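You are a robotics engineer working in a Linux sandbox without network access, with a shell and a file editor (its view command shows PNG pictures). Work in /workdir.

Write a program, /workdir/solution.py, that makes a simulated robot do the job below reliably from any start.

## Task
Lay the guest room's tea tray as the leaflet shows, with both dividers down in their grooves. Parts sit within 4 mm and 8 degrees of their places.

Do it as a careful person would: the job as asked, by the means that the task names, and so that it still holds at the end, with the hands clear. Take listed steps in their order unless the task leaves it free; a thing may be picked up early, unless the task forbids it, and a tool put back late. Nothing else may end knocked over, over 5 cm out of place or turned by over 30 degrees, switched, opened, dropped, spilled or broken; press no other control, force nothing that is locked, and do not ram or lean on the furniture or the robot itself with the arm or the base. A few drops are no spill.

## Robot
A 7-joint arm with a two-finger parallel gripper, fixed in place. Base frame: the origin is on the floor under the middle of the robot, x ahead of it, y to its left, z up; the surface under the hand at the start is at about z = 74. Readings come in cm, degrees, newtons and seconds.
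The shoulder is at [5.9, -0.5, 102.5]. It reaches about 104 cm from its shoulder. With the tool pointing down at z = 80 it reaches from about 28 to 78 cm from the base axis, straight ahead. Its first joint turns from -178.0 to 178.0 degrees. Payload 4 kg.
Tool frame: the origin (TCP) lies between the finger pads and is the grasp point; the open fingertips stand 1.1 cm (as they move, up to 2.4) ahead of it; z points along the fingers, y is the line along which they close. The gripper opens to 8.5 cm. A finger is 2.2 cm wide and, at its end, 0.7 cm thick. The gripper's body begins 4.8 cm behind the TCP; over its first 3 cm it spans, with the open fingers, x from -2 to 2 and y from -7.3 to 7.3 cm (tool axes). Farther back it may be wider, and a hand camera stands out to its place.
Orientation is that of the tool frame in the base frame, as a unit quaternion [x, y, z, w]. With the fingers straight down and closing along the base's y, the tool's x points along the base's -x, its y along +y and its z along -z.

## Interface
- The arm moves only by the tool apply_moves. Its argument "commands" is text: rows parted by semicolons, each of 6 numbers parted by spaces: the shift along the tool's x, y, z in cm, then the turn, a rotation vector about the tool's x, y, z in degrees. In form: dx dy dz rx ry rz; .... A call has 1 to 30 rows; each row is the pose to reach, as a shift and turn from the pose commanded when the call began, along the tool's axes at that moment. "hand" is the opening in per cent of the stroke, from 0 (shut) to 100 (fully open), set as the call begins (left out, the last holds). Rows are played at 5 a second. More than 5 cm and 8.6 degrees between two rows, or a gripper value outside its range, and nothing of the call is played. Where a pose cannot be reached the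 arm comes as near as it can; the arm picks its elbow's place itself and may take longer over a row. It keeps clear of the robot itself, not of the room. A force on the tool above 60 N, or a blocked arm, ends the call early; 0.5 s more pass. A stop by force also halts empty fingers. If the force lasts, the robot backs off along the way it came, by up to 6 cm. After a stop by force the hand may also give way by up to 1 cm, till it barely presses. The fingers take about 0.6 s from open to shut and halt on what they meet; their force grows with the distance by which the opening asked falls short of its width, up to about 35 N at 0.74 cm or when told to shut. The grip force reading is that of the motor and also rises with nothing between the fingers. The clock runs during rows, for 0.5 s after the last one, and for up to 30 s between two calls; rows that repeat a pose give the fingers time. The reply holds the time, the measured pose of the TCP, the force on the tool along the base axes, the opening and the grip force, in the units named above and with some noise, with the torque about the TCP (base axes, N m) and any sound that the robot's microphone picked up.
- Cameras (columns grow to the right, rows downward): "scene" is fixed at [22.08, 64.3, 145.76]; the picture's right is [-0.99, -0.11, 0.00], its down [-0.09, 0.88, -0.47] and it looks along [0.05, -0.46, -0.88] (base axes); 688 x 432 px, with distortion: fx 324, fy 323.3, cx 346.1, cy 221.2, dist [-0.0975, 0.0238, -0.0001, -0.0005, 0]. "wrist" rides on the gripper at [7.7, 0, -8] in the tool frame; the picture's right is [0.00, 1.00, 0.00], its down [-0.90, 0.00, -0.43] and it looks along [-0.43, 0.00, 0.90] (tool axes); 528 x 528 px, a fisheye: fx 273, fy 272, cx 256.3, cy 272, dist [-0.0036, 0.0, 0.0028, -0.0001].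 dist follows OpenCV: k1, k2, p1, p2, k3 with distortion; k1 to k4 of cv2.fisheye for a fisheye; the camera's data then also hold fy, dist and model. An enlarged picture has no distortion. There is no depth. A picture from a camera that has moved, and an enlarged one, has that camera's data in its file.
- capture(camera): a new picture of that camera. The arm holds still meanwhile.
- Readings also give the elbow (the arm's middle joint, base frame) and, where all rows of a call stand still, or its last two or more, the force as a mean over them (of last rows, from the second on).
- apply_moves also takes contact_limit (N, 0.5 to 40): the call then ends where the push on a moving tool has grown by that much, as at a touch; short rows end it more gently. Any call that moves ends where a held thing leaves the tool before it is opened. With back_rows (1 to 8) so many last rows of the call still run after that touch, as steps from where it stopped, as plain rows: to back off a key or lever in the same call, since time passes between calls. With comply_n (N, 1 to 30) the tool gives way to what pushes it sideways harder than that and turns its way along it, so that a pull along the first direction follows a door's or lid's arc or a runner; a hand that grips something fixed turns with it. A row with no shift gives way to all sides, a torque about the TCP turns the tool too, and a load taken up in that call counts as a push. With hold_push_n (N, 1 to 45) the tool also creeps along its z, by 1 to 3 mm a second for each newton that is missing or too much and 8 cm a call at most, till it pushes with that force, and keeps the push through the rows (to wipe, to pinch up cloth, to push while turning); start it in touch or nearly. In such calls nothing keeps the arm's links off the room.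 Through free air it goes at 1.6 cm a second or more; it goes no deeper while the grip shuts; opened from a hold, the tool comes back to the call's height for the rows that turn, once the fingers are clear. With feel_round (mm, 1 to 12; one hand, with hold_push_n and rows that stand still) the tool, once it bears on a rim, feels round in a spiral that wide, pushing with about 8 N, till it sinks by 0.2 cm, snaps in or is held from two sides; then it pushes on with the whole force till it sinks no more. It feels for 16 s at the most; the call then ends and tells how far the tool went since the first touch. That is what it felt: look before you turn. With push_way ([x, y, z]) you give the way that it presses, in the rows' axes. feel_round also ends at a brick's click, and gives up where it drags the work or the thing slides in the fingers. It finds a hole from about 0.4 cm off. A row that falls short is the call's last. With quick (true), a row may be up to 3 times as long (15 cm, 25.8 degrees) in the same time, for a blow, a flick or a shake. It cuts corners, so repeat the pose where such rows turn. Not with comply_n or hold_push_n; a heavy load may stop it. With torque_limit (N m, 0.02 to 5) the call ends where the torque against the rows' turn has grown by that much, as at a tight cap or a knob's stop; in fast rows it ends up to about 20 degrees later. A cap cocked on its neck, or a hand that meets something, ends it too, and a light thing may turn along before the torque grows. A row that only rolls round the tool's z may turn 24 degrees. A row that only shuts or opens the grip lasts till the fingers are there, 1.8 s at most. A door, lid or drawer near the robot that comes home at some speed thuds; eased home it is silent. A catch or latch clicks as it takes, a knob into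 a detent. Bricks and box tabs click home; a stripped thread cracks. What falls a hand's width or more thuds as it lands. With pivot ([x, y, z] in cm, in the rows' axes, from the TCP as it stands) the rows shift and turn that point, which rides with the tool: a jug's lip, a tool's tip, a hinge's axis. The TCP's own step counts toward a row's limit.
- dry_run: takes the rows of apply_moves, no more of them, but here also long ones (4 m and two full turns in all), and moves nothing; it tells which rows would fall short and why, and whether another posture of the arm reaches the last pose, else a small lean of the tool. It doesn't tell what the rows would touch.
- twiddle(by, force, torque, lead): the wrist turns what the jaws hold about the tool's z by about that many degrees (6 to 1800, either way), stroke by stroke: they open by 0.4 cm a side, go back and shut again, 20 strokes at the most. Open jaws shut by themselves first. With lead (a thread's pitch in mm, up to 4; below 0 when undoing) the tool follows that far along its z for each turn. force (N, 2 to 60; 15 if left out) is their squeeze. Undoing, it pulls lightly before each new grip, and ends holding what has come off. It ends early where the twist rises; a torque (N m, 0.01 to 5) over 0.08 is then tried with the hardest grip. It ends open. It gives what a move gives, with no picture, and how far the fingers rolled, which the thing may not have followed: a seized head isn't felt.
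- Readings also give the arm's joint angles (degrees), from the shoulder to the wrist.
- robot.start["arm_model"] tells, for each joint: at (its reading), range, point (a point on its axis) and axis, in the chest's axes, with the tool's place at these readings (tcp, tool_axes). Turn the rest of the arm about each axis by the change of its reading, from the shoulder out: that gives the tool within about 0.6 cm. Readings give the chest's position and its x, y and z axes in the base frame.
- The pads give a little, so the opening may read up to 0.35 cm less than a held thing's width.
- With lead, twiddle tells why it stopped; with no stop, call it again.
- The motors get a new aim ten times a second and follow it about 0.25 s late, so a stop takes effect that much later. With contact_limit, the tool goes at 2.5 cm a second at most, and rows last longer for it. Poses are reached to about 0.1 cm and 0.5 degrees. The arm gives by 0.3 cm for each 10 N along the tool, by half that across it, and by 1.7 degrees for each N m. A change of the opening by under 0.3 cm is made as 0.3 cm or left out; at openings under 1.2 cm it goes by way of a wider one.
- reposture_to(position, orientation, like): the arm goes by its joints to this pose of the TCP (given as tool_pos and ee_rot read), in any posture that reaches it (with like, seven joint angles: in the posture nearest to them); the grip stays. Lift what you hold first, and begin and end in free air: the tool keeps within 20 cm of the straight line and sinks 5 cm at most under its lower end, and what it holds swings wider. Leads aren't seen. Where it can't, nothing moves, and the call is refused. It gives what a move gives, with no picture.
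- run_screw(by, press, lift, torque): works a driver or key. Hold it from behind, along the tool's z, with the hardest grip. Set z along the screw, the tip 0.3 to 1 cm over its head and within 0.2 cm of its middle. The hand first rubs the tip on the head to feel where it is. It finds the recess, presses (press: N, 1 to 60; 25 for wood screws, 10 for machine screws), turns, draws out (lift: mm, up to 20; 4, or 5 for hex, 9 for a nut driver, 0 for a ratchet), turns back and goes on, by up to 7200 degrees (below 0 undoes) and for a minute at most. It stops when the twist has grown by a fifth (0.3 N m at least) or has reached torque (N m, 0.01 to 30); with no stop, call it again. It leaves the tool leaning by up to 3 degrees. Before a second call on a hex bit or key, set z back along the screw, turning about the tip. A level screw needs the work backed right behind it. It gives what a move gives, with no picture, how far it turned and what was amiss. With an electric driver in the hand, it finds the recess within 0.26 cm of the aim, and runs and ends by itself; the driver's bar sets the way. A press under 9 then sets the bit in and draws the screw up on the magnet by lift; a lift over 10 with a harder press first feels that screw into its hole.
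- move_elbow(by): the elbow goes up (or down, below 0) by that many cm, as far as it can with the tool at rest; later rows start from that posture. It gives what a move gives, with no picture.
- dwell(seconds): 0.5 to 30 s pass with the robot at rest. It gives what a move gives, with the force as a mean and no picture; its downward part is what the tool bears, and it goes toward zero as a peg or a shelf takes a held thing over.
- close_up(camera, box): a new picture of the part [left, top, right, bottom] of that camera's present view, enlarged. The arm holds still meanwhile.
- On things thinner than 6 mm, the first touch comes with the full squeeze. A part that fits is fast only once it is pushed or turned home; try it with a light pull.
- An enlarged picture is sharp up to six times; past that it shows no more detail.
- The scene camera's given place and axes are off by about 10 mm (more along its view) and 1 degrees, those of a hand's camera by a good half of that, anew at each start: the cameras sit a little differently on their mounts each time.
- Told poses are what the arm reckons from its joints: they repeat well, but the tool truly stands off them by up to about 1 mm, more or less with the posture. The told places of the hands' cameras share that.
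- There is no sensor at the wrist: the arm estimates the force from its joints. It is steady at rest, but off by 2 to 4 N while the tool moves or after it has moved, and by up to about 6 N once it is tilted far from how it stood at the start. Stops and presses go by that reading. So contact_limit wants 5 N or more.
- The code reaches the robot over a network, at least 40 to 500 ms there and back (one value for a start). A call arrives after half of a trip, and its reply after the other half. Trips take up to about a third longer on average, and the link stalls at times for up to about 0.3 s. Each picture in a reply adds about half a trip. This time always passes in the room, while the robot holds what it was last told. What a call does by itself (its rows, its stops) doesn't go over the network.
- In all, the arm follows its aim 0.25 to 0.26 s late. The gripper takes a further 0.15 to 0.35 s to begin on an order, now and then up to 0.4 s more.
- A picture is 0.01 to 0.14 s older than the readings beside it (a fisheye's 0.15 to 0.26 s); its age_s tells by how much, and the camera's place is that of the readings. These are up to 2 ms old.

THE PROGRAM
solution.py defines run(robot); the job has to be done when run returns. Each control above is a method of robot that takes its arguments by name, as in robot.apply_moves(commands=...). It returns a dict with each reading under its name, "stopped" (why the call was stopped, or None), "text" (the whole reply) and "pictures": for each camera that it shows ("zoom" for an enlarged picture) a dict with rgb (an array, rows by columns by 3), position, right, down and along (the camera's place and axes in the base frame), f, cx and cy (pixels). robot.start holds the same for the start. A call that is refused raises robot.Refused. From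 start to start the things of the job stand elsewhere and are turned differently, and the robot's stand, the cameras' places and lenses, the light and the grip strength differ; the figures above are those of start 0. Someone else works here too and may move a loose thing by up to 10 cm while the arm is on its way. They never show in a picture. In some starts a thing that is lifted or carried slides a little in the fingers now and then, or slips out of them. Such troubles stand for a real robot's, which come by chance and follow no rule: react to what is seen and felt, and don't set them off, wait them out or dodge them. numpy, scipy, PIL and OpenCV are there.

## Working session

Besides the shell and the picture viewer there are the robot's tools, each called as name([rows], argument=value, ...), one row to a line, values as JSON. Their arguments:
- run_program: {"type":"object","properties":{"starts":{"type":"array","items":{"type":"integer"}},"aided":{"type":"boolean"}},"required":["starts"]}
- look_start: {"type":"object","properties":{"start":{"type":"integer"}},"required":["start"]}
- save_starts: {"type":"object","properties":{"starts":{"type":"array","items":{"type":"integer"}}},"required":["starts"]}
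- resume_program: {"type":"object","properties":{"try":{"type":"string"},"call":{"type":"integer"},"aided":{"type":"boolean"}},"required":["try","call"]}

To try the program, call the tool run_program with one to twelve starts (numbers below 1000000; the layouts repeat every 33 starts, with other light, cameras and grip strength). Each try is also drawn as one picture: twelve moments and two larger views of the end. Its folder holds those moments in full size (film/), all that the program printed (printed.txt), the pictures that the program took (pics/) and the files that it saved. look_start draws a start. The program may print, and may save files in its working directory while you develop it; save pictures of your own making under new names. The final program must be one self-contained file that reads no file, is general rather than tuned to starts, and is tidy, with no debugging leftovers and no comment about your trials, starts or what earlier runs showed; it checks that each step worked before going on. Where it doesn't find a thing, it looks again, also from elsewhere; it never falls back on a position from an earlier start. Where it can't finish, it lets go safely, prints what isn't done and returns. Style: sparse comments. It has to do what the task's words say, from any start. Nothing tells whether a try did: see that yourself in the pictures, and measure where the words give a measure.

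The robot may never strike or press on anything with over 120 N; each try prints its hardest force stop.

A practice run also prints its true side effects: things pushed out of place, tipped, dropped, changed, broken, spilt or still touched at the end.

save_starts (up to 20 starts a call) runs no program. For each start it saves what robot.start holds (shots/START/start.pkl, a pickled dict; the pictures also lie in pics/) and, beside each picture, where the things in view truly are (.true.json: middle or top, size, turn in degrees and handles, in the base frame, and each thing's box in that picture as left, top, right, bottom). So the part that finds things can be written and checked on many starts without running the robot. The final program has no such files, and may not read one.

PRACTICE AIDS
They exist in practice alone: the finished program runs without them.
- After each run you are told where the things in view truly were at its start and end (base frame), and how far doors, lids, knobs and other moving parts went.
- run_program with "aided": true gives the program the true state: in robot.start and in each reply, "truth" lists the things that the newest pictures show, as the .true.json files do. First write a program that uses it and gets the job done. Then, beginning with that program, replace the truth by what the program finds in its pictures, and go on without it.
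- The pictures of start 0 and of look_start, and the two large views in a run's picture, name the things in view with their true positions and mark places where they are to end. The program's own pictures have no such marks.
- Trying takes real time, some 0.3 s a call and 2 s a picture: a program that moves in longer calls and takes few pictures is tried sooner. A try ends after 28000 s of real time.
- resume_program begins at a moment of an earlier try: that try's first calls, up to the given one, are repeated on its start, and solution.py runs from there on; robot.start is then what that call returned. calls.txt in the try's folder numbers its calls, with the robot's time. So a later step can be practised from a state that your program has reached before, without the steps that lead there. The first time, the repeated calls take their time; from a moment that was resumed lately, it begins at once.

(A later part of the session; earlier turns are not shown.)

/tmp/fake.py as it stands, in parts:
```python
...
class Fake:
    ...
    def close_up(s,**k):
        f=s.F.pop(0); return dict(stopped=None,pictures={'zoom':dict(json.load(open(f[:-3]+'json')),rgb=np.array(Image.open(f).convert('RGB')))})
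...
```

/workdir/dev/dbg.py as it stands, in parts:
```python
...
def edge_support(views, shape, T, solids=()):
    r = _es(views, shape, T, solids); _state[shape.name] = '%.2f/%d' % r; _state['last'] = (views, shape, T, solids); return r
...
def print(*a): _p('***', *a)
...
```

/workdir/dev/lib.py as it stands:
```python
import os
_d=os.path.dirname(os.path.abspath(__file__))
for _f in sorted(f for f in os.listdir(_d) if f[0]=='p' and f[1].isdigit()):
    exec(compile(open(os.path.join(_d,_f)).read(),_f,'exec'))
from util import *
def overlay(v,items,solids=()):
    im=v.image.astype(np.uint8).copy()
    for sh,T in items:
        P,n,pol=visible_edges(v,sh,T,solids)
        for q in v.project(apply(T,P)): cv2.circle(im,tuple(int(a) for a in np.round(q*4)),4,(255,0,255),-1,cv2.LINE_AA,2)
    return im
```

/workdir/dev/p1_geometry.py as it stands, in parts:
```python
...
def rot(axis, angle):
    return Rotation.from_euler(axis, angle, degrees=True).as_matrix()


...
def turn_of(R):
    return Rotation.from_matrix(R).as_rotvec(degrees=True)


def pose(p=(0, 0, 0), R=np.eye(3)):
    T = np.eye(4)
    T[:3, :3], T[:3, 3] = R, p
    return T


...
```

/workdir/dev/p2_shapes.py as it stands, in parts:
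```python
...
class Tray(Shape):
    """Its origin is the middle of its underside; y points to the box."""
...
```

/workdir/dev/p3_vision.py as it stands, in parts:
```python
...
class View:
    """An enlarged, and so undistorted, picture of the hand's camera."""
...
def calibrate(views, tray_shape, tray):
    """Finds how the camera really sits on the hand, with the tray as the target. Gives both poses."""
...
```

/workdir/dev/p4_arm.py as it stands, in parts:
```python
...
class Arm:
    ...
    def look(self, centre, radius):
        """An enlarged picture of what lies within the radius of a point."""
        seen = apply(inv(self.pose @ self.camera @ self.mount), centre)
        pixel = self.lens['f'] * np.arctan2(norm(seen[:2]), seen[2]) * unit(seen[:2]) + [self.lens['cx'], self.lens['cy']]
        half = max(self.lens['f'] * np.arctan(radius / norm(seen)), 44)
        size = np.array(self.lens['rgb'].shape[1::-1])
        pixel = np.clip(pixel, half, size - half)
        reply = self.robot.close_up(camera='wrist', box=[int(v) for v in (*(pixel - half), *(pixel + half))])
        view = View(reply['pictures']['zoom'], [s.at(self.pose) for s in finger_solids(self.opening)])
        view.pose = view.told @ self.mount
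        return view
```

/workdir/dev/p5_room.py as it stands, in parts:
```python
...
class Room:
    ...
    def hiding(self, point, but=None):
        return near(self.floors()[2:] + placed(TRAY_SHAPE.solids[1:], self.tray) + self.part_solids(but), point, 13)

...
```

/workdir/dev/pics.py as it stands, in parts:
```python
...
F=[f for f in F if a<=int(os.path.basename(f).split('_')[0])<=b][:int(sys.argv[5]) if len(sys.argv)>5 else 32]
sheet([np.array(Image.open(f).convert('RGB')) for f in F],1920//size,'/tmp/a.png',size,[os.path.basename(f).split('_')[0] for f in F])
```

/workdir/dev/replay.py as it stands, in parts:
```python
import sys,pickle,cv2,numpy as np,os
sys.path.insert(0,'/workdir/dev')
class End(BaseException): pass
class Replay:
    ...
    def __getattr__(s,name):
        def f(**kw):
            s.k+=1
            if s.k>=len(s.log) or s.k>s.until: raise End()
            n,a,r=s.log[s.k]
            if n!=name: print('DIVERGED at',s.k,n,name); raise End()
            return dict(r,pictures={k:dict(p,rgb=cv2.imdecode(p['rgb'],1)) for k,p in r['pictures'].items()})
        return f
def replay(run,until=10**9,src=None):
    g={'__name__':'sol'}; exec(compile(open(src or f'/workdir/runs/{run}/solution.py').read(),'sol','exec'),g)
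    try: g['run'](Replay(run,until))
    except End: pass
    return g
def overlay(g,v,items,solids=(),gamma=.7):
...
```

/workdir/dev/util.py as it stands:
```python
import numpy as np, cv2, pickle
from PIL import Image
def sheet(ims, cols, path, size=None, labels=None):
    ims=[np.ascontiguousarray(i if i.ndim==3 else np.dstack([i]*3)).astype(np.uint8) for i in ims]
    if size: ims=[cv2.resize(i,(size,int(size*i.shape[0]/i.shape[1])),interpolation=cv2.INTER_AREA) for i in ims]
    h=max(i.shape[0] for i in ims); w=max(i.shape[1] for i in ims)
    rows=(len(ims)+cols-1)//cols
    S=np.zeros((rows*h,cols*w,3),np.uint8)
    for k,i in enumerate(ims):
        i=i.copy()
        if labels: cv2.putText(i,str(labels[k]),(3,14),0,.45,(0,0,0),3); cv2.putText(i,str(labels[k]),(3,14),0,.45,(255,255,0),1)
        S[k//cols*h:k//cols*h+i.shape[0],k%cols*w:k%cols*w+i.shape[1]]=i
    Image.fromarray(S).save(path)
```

```bash
cd /workdir; for s in 2 4 12; do echo == $s; grep -v " search\|plan" runs/008_start$s/trace.txt | sed 's/the force on the tool changed.*got//' | cut -c1-150; done; echo; for s in 3 10; do grep -v " search\|plan" runs/008_start$s/trace.txt | sed 's/the force on the tool changed.*got//' | cut -c1-150 | head -10; done
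```

```text
== 2
 17    32 setup [41.07 31.10 74.89 | -0.0 -0.0 -45.3] mount [0.22 0.17 0.02 | -0.2 0.0 0.2] board [0.06 -2.50 -0.00 | -0.0 0.0 0.3] rack [-22.49 7.37 
 22    50  refit divider [-20.85 7.48 3.08 | 0.1 -3.5 179.8] 0.77/58
 25    56  picked open 5.61 force 17.4 inhand [0.00 0.00 0.05 | -0.1 0.1 -0.4]
 27    60  inhand [-0.19 -0.01 -0.00 | -0.4 3.4 -0.3] 0.90/70 0.1s
 29    63  inhand [-0.18 0.01 -0.04 | -0.4 3.8 -0.3] 0.90/71 0.1s
 30    65  lined [-0.01 0.05 -0.00 | -0.3 -0.0 -0.3] tray [0.03 0.05 0.00 | 0.0 -0.0 -0.1] 0.85/298
 32    68    STOP stopped in row 12:  [0.6, -1.0, 1.6]
 32    71  lowered -0.10 [0.02 0.07 -0.10 | 0.2 -0.1 0.3] [0.6, -1.0, 1.6]
 38    82  INSPECT left divider OK [-0.01 -0.01 -0.01 | 1.2 0.3 179.6] 0.87/114 tray [0.01 0.08 0.01 | 0.0 0.0 -0.1] 0.92/556
 43    94  refit divider [-24.36 7.47 3.07 | 0.4 -1.4 179.8] 0.79/57
 46   101  picked open 5.61 force 17.2 inhand [0.01 0.00 -0.00 | -0.0 0.2 -0.3]
 48   107  inhand [-0.06 -0.01 -0.01 | -0.2 1.7 -0.2] 0.91/70 0.1s
 49   109  lined [-0.00 -0.06 0.03 | 0.1 -0.3 0.1] tray [0.02 0.11 0.00 | -0.0 -0.0 -0.1] 0.87/223
 51   112    STOP stopped in row 10:  [0.9, 0.0, 3.0]
 51   115  lowered -0.03 [0.06 -0.01 -0.03 | -0.2 0.0 0.1] [0.9, 0.0, 3.0]
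 57   125  INSPECT right divider OK [-0.03 0.15 -0.00 | -1.1 0.3 179.9] 0.86/113 tray [-0.02 0.12 0.00 | -0.0 -0.0 -0.1] 0.93/580
 62   138  refit coffee carton [-33.96 10.20 4.39 | -0.0 -0.0 68.6] 0.92/166
 65   145  picked open 4.56 force 6.7 inhand [0.02 0.00 -0.04 | -0.1 -0.3 -0.0]
 67   150  inhand [-0.07 0.03 -1.04 | 0.1 -0.9 -0.3] 0.91/157 0.1s
 69   153  inhand [-0.08 0.04 -1.07 | 0.0 -0.8 -0.2] 0.92/157 0.1s
 70   155  lined [0.07 0.02 -0.04 | -0.2 0.0 -0.1] tray [-0.04 0.21 0.00 | -0.0 0.0 0.1] 0.83/198
 72   159    STOP stopped in row 12:  [0.6, 0.0, 3.1]
 72   163  lowered -0.24 [-0.07 0.09 -0.24 | 0.2 -0.3 0.1] [0.6, 0.0, 3.1]
 78   173  INSPECT coffee carton OK [0.03 0.19 0.03 | -0.4 0.2 -0.2] 0.87/218 tray [-0.01 0.21 0.01 | -0.0 0.0 0.0] 0.92/666
 83   184  refit tea carton [27.95 -2.33 4.40 | -0.0 -0.0 32.3] 0.88/167
 86   191  picked open 4.56 force 8.5 inhand [0.02 0.00 -0.03 | 0.2 0.0 -0.1]
 86   191 *** time cap
== 4
 17    35 setup [44.57 27.64 74.90 | -0.0 0.0 -44.9] mount [0.43 0.07 -1.27 | -0.0 0.1 -0.3] board [-0.09 -2.50 -0.00 | 0.0 0.0 0.0] rack [-22.60 7.47
 22    52  refit divider [-20.71 7.56 3.03 | -0.1 -0.7 179.8] 0.84/56
 25    59  picked open 5.62 force 19.0 inhand [-0.00 0.00 -0.02 | -0.1 0.2 -0.1]
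 27    64  inhand [-0.04 -0.00 -0.11 | 0.4 0.8 0.2] 0.89/70 0.0s
 28    66  lined [-0.01 -0.01 -0.08 | 0.2 0.1 0.0] tray [0.02 -0.02 0.00 | -0.0 -0.0 0.0] 0.88/319
 30    69    STOP stopped in row 13:  [0.4, 0.0, 0.0]
 30    73  lowered -0.14 [-0.03 0.02 -0.14 | -0.1 -0.2 0.0] [0.4, 0.0, 0.0]
 36    84  INSPECT left divider OK [0.06 -0.15 -0.19 | 0.7 0.2 179.9] 0.84/115 tray [0.05 -0.01 0.01 | 0.0 0.0 0.0] 0.95/553
 41    97  refit divider [-24.29 7.60 3.00 | -0.2 -0.8 179.8] 0.86/56
 44   104  picked open 5.62 force 18.7 inhand [0.08 0.00 0.05 | 0.1 -0.1 -0.0]
 46   109  inhand [0.05 -0.02 0.04 | 0.8 0.8 0.1] 0.89/70 0.1s
 47   111  lined [0.04 0.05 0.02 | 0.2 -0.0 0.1] tray [0.03 -0.02 0.00 | -0.0 -0.0 -0.1] 0.78/248
 49   115    STOP stopped in row 11:  [0.4, -1.1, -1.3]
 49   118  lowered -0.10 [0.01 -0.01 -0.10 | 0.2 0.1 -0.3] [0.4, -1.1, -1.3]
 55   129  INSPECT right divider OK [0.12 0.01 -0.21 | -0.8 0.2 179.7] 0.87/115 tray [0.06 -0.05 0.01 | 0.0 -0.0 -0.1] 0.95/567
 60   143  refit cup [10.60 -19.31 3.29 | -0.5 -0.1 146.7] 0.88/194
 63   150  picked open 5.62 force 19.6 inhand [0.07 0.00 0.00 | -0.0 -0.5 0.0]
 65   155  inhand [0.05 -0.06 -0.05 | -0.0 -0.1 0.9] 0.78/173 0.1s
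 66   157  lined [-0.01 -0.09 -0.02 | -0.2 -0.0 0.1] tray [0.07 -0.08 0.00 | -0.0 0.0 0.0] 0.73/119
 68   159    STOP stopped in row 4:  [0.5, -0.1, -0.1]
 68   161  lowered 0.44 [-0.01 -0.01 0.43 | -0.0 0.2 0.1] [0.5, -0.1, -0.1]
 74   172  INSPECT left cup BAD [-0.11 0.22 0.41 | 1.0 -1.3 -0.5] 0.80/388 tray [0.09 -0.07 0.01 | -0.0 0.0 0.2] 0.83/288
 79   185  refit cup [-9.72 -4.84 4.36 | -0.1 -0.1 -180.0] 0.81/206
 81   190 *** time cap
== 12
 17    26 setup [48.09 45.29 74.90 | -0.0 -0.0 -44.8] mount [0.18 -0.55 -0.16 | -0.7 0.2 0.9] board [0.06 -2.51 -0.00 | 0.0 -0.0 -0.1] rack [-22.45 7.
 22    42  refit divider [-20.71 7.50 3.12 | -0.2 -0.9 179.9] 0.86/37
 25    47  picked open 5.59 force 17.7 inhand [0.00 0.00 -0.02 | -0.1 0.0 -0.2]
 27    51  inhand [-0.11 -0.04 -0.15 | -0.1 1.2 -0.3] 0.89/71 0.0s
 28    52  lined [0.01 -0.06 0.04 | -0.5 0.1 -0.2] tray [0.05 -0.03 0.00 | -0.0 -0.0 -0.0] 0.95/318
 30    56    STOP stopped in row 10:  [-0.4, 0.2, 1.2]
 30    58  lowered -0.12 [-0.01 0.04 -0.11 | 0.2 -0.4 0.2] [-0.4, 0.2, 1.2]
 36    68  INSPECT left divider OK [0.02 -0.06 -0.20 | -0.3 0.0 -179.7] 0.88/115 tray [0.03 -0.03 0.00 | -0.0 0.0 -0.0] 0.97/519
 41    79  refit divider [-24.28 7.43 2.76 | -0.9 -0.9 -180.0] 0.86/34
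 44    84  picked open 0.41 force 35.9 inhand [0.00 0.04 -0.03 | -0.0 0.1 -0.1]
 46    89  inhand [0.02 0.04 0.02 | -1.2 -0.0 -0.4] 0.88/38 0.0s
 47    91  lined [0.01 -0.03 0.01 | -0.0 0.0 0.2] tray [0.02 -0.09 0.00 | 0.0 -0.0 -0.0] 0.86/291
 49    94    STOP stopped in row 12:  [0.0, 0.0, 2.7]
 49    97  lowered -0.19 [0.04 0.03 -0.19 | 0.1 -0.1 -0.3] [0.0, 0.0, 2.7]
 55   106  INSPECT right divider OK [0.01 -0.16 -0.12 | 0.2 -0.2 -179.8] 0.91/115 tray [0.04 -0.09 0.00 | -0.0 -0.0 -0.0] 0.95/484
 60   115  refit coffee carton [-23.20 -18.48 4.39 | -0.0 -0.0 148.7] 0.92/177
 63   121  picked open 4.56 force 6.7 inhand [0.06 0.00 0.01 | 0.0 -0.0 0.1]
 65   126  inhand [-0.02 -0.06 -0.12 | -0.2 -0.6 0.3] 0.91/157 0.1s
 66   127  lined [-0.02 -0.07 0.01 | -0.2 -0.1 -0.0] tray [0.09 -0.01 0.00 | -0.0 -0.0 -0.1] 0.85/235
 68   131    STOP stopped in row 13:  [0.9, 0.6, 0.6]
 68   134  lowered -0.16 [-0.09 0.02 -0.16 | 0.2 0.0 -0.0] [0.9, 0.6, 0.6]
 74   143  INSPECT coffee carton OK [0.08 -0.06 0.07 | 0.1 0.1 179.7] 0.89/236 tray [0.07 -0.02 0.02 | 0.0 -0.0 -0.0] 0.94/615
 79   151  refit tea carton [25.56 -16.64 4.40 | -0.0 -0.0 165.9] 0.89/177
 82   156  picked open 4.56 force 4.8 inhand [0.01 0.00 -0.03 | 0.0 0.2 -0.0]
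 85   164  inhand [0.12 0.03 -0.15 | 0.2 0.9 -0.1] 0.92/157 0.1s
 86   165  lined [0.01 0.04 0.06 | -0.1 0.2 -0.4] tray [0.01 0.08 0.00 | -0.0 0.0 0.0] 0.74/182
 88   169    STOP stopped in row 15:  [1.1, 1.0, -0.4]
 88   173  lowered -0.44 [-0.02 -0.09 -0.44 | -0.1 0.1 0.1] [1.1, 1.0, -0.4]
 94   182  INSPECT tea carton OK [0.09 0.15 -0.06 | -0.0 -0.6 -179.7] 0.91/232 tray [0.05 0.10 0.01 | -0.0 0.0 0.0] 0.87/454
 94   182 *** The tray is laid.

 17    27 setup [41.00 38.18 74.90 | -0.0 0.0 -45.4] mount [0.32 0.01 -0.31 | -0.3 0.6 0.8] board [-0.01 -2.48 -0.00 | -0.0 -0.0 0.3] rack [-22.49 7.3
 22    43  refit cup [-24.41 -15.71 2.80 | 0.0 -0.0 -0.6] 0.57/193
 25    48  picked open 5.59 force 19.4 inhand [0.02 0.00 -0.08 | 0.2 -0.2 0.2]
 28    56  inhand [-0.05 -0.05 0.37 | 0.2 -0.5 0.2] 0.30/136 0.3s
 30    57  inhand [-0.03 -0.00 0.36 | 0.4 -0.4 0.1] 0.28/129 0.3s
 31    59  lined [-0.01 -0.01 0.01 | 0.1 0.1 -0.2] tray [0.05 0.07 0.00 | -0.0 0.0 -0.2] 0.60/104
 33    60    STOP stopped in row 5:  [0.3, -1.0, 0.7]
 33    62  lowered 0.44 [-0.02 0.06 0.44 | -0.2 -0.0 0.2] [0.3, -1.0, 0.7]
 39    71  INSPECT left cup BAD [0.02 -0.08 0.45 | -0.0 -0.7 0.3] 0.86/366 tray [-0.14 0.05 0.01 | -0.0 0.0 -0.0] 0.81/271
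 44    78  refit cup [-9.69 -4.82 4.40 | -0.1 0.1 -179.8] 0.86/199
 17    25 setup [58.69 34.68 74.90 | -0.0 -0.0 -46.1] mount [-0.00 0.11 0.28 | -0.3 -0.6 0.5] board [0.15 -2.52 -0.00 | -0.0 -0.0 0.9] rack [-22.43 6.
 22    40  refit cup [-24.87 -14.67 3.13 | 0.4 -0.2 32.0] 0.81/201
 26    50  picked open 5.6 force 18.8 inhand [-0.02 0.00 0.04 | 0.0 0.1 -0.0]
 28    56  inhand [-0.11 0.06 0.06 | -0.5 0.3 -0.3] 0.35/146 0.3s
 30    58  inhand [-0.09 0.06 0.05 | -0.5 0.3 -0.1] 0.35/130 0.3s
 31    59  lined [0.00 0.09 0.05 | 0.1 0.2 0.0] tray [-0.25 0.16 -0.00 | 0.0 0.0 0.1] 0.80/140
 33    60    STOP stopped in row 6:  [0.0, -0.3, -0.6]
 33    62  lowered 0.38 [-0.04 -0.04 0.38 | 0.1 0.2 0.0] [0.0, -0.3, -0.6]
 39    71  INSPECT left cup BAD [0.23 -0.32 0.38 | -2.2 -0.5 0.3] 0.79/378 tray [-0.28 0.14 0.00 | 0.0 0.0 -0.0] 0.75/304
 44    78  refit cup [-9.71 -4.74 4.30 | -0.1 -0.1 179.9] 0.86/201
```

```bash
cd /workdir; cat > /tmp/r.py <<'E'
import sys; sys.path.insert(0,'/workdir/dev')
from replay import *
from util import *
ims=[];lab=[]
for run,k in (('008_start3',28),('008_start10',28),('008_start13',46)):
    g=replay(run,k); j=g['_state']['job']; v,sh,T,sol=g['_state']['last']; T=j.arm.pose@j.hands.in_hand
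    ims.append(overlay(g,v[0],[(sh,T)],sol)); lab.append('%.2f'%g['_es'](v,sh,T,sol)[0])
sheet(ims,3,'/tmp/a.png',None,lab)
from data import *
for s in (10,1,3,2):
    r=Replay(f'008_start{s}'); P=[r.close_up() if 0 else None]
    pics=[dict(x[2]['pictures']['zoom'],rgb=cv2.imdecode(x[2]['pictures']['zoom']['rgb'],1)) for x in r.log[1:30] if x[0]=='close_up']
    V=[View(p) for p in pics[1:6]]
    c={10:(58.7,34.6),1:(41,38.2),3:(41,38.2),2:(41,31.1)}[s]
    for yaw in (-45,-46.5,-43.5):
        m,T=calibrate(V,Tray(),pose([*c,74.9],rot('z',yaw))); print(s,yaw,T[:3,3].round(2),turn_of(T[:3,:3]).round(2),m[:3,3].round(2),turn_of(m[:3,:3]).round(2),'%.2f'%edge_support(V,Tray(),T)[0])
E
python3 /tmp/r.py
```

```text
10 -45 [58.69 34.68 74.9 ] [ -0.     0.   -46.12] [-0.    0.11  0.28] [-0.28 -0.6   0.51] 0.86
10 -46.5 [58.69 34.68 74.9 ] [ -0.     0.   -46.12] [0.   0.12 0.28] [-0.28 -0.6   0.51] 0.86
10 -43.5 [58.69 34.68 74.9 ] [ -0.     0.   -46.11] [-0.    0.11  0.28] [-0.28 -0.6   0.5 ] 0.86
1 -45 [41.01 38.16 74.89] [ -0.     0.   -45.56] [ 0.03 -0.1   0.03] [ 0.06 -0.14 -0.14] 0.89
1 -46.5 [41.01 38.16 74.89] [ -0.     0.   -45.57] [ 0.03 -0.1   0.03] [ 0.07 -0.14 -0.13] 0.89
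1 -43.5 [41.01 38.16 74.89] [ -0.     0.   -45.57] [ 0.03 -0.1   0.03] [ 0.07 -0.14 -0.13] 0.89
3 -45 [41.   38.18 74.9 ] [ -0.     0.   -45.36] [ 0.32  0.01 -0.31] [-0.31  0.55  0.77] 0.86
3 -46.5 [41.   38.18 74.9 ] [ -0.     0.   -45.35] [ 0.32  0.01 -0.31] [-0.31  0.56  0.76] 0.86
3 -43.5 [41.   38.18 74.9 ] [ -0.     0.   -45.35] [ 0.32  0.02 -0.31] [-0.31  0.56  0.76] 0.86
2 -45 [41.07 31.1  74.89] [ -0.    -0.   -45.32] [0.21 0.17 0.02] [-0.19  0.03  0.24] 0.86
2 -46.5 [41.07 31.1  74.89] [ -0.    -0.   -45.33] [0.22 0.17 0.02] [-0.19  0.03  0.25] 0.86
2 -43.5 [41.07 31.1  74.89] [ -0.    -0.   -45.32] [0.21 0.17 0.02] [-0.18  0.03  0.25] 0.86
```

View /tmp/a.png

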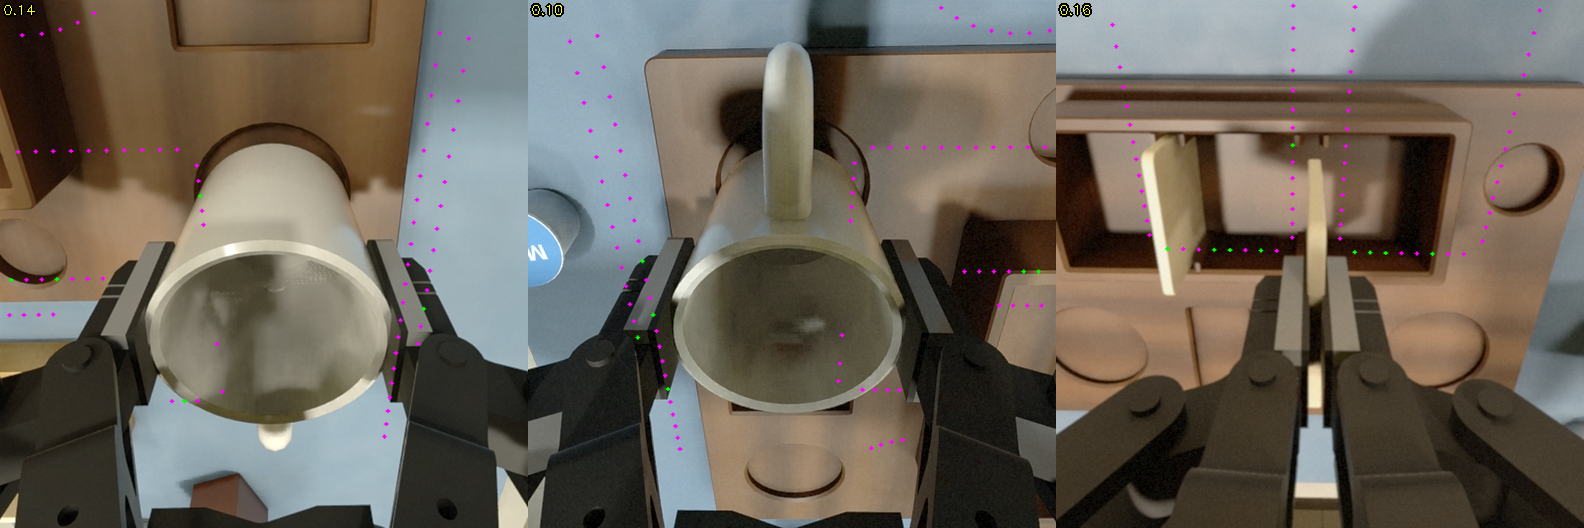

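```bash
cd /workdir; cat > /tmp/r.py <<'E'
import sys; sys.path.insert(0,'/workdir/dev')
from replay import *
from util import *
ims=[];lab=[]
for run,k in (('008_start3',28),('008_start10',28),('008_start6',31)):
    g=replay(run,k); j=g['_state']['job']; v,sh,T,sol=g['_state']['last']; T=j.arm.pose@j.hands.in_hand; sh=j.hands.part.shape; sol=j.room.hiding(T[:3,3])
    ims.append(overlay(g,v[0],[(sh,T)],sol)); lab.append('%.2f'%g['_es'](v,sh,T,sol)[0])
sheet(ims,3,'/tmp/a.png',None,lab)
from data import *
for s in (10,1,3,2,0,4,6,12,13):
    r=Replay(f'008_start{s}')
    pics=[dict(x[2]['pictures']['zoom'],rgb=cv2.imdecode(x[2]['pictures']['zoom']['rgb'],1)) for x in r.log[1:30] if x[0]=='close_up']
    V=[View(p) for p in pics[1:9]]
    c={10:(58.7,34.6),1:(41,38.2),3:(41,38.2),2:(41,31.1),0:(37.5,34.6),4:(44.5,27.6),6:(48.1,31.1),12:(48.1,45.3),13:(51.6,34.6)}[s]
    for W in (V[:5],V,[V[i] for i in (0,2,4,5,6,7)]):
        m,T=calibrate(W,Tray(),pose([*c,74.9],rot('z',-45))); print(s,len(W),T[:2,3].round(2),turn_of(T[:3,:3]).round(2)[2],m[:3,3].round(2),turn_of(m[:3,:3]).round(2),'%.2f'%edge_support(W,Tray(),T)[0],end=' || ')
    print()
E
python3 /tmp/r.py
```

```text
10 5 [58.69 34.68] -46.12 [-0.    0.11  0.28] [-0.28 -0.6   0.51] 0.86 || 10 8 [58.7  34.68] -44.98 [-0.12  0.07  0.26] [-0.41 -0.02 -0.49] 0.83 || 10 6 [58.69 34.66] -44.97 [-0.15  0.02  0.23] [-0.5   0.02 -0.48] 0.84 || 
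1 5 [41.01 38.16] -45.56 [ 0.03 -0.1   0.03] [ 0.06 -0.14 -0.14] 0.89 || 1 8 [41.02 38.17] -45.02 [-0.04 -0.15  0.01] [-0.04  0.19 -0.58] 0.87 || 1 6 [41.02 38.16] -45.02 [-0.02 -0.18 -0.  ] [-0.09  0.16 -0.59] 0.87 || 
3 5 [41.   38.18] -45.36 [ 0.32  0.01 -0.31] [-0.31  0.55  0.77] 0.86 || 3 8 [41.   38.19] -45.01 [ 0.3   0.02 -0.3 ] [-0.28  0.72  0.47] 0.85 || 3 6 [40.99 38.18] -45.01 [ 0.3   0.02 -0.31] [-0.29  0.72  0.46] 0.83 || 
2 5 [41.07 31.1 ] -45.32 [0.21 0.17 0.02] [-0.19  0.03  0.24] 0.86 || 2 8 [41.07 31.1 ] -45.02 [ 0.2   0.13 -0.  ] [-0.28  0.15 -0.02] 0.85 || 2 6 [41.06 31.09] -45.01 [ 0.22  0.09 -0.03] [-0.36  0.13 -0.05] 0.85 || 
0 5 [37.6  34.72] -45.23 [-0.2   0.23  0.14] [ 0.2  -0.52  0.14] 0.86 || 0 8 [37.61 34.72] -45.0 [-0.27  0.23  0.12] [ 0.17 -0.32 -0.02] 0.84 || 0 6 [37.61 34.71] -45.0 [-0.34  0.2   0.09] [ 0.11 -0.21  0.03] 0.83 || 
4 5 [44.57 27.64] -44.93 [ 0.43  0.07 -1.27] [-0.01  0.12 -0.32] 0.87 || 4 8 [44.56 27.64] -44.99 [ 0.38  0.13 -1.27] [ 0.11  0.19 -0.23] 0.85 || 4 6 [44.55 27.66] -44.95 [ 0.49  0.23 -1.25] [ 0.29  0.05 -0.3 ] 0.83 || 
6 5 [48.05 31.1 ] -44.58 [ 0.07  0.86 -2.24] [-0.28  0.56  0.16] 0.69 || 6 8 [48.07 31.11] -44.94 [ 0.13  0.8  -2.26] [-0.4   0.35  0.49] 0.73 || 6 6 [48.06 31.1 ] -44.97 [ 0.2   0.79 -2.27] [-0.43  0.24  0.47] 0.78 || 
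12 5 [48.09 45.29] -44.82 [ 0.18 -0.55 -0.16] [-0.66  0.22  0.95] 0.85 || 12 8 [48.09 45.28] -44.92 [ 0.18 -0.6  -0.18] [-0.78  0.19  1.03] 0.84 || 12 6 [48.09 45.28] -44.92 [ 0.18 -0.64 -0.19] [-0.85  0.19  1.04] 0.83 || 
13 5 [51.7  34.48] -45.34 [-0.2   0.62  1.1 ] [ 0.42 -0.56 -0.14] 0.79 || 13 8 [51.71 34.48] -45.14 [-0.21  0.55  1.07] [ 0.23 -0.48 -0.34] 0.77 || 13 6 [51.7  34.45] -45.07 [-0.22  0.41  1.01] [-0.02 -0.46 -0.38] 0.79 || 
```

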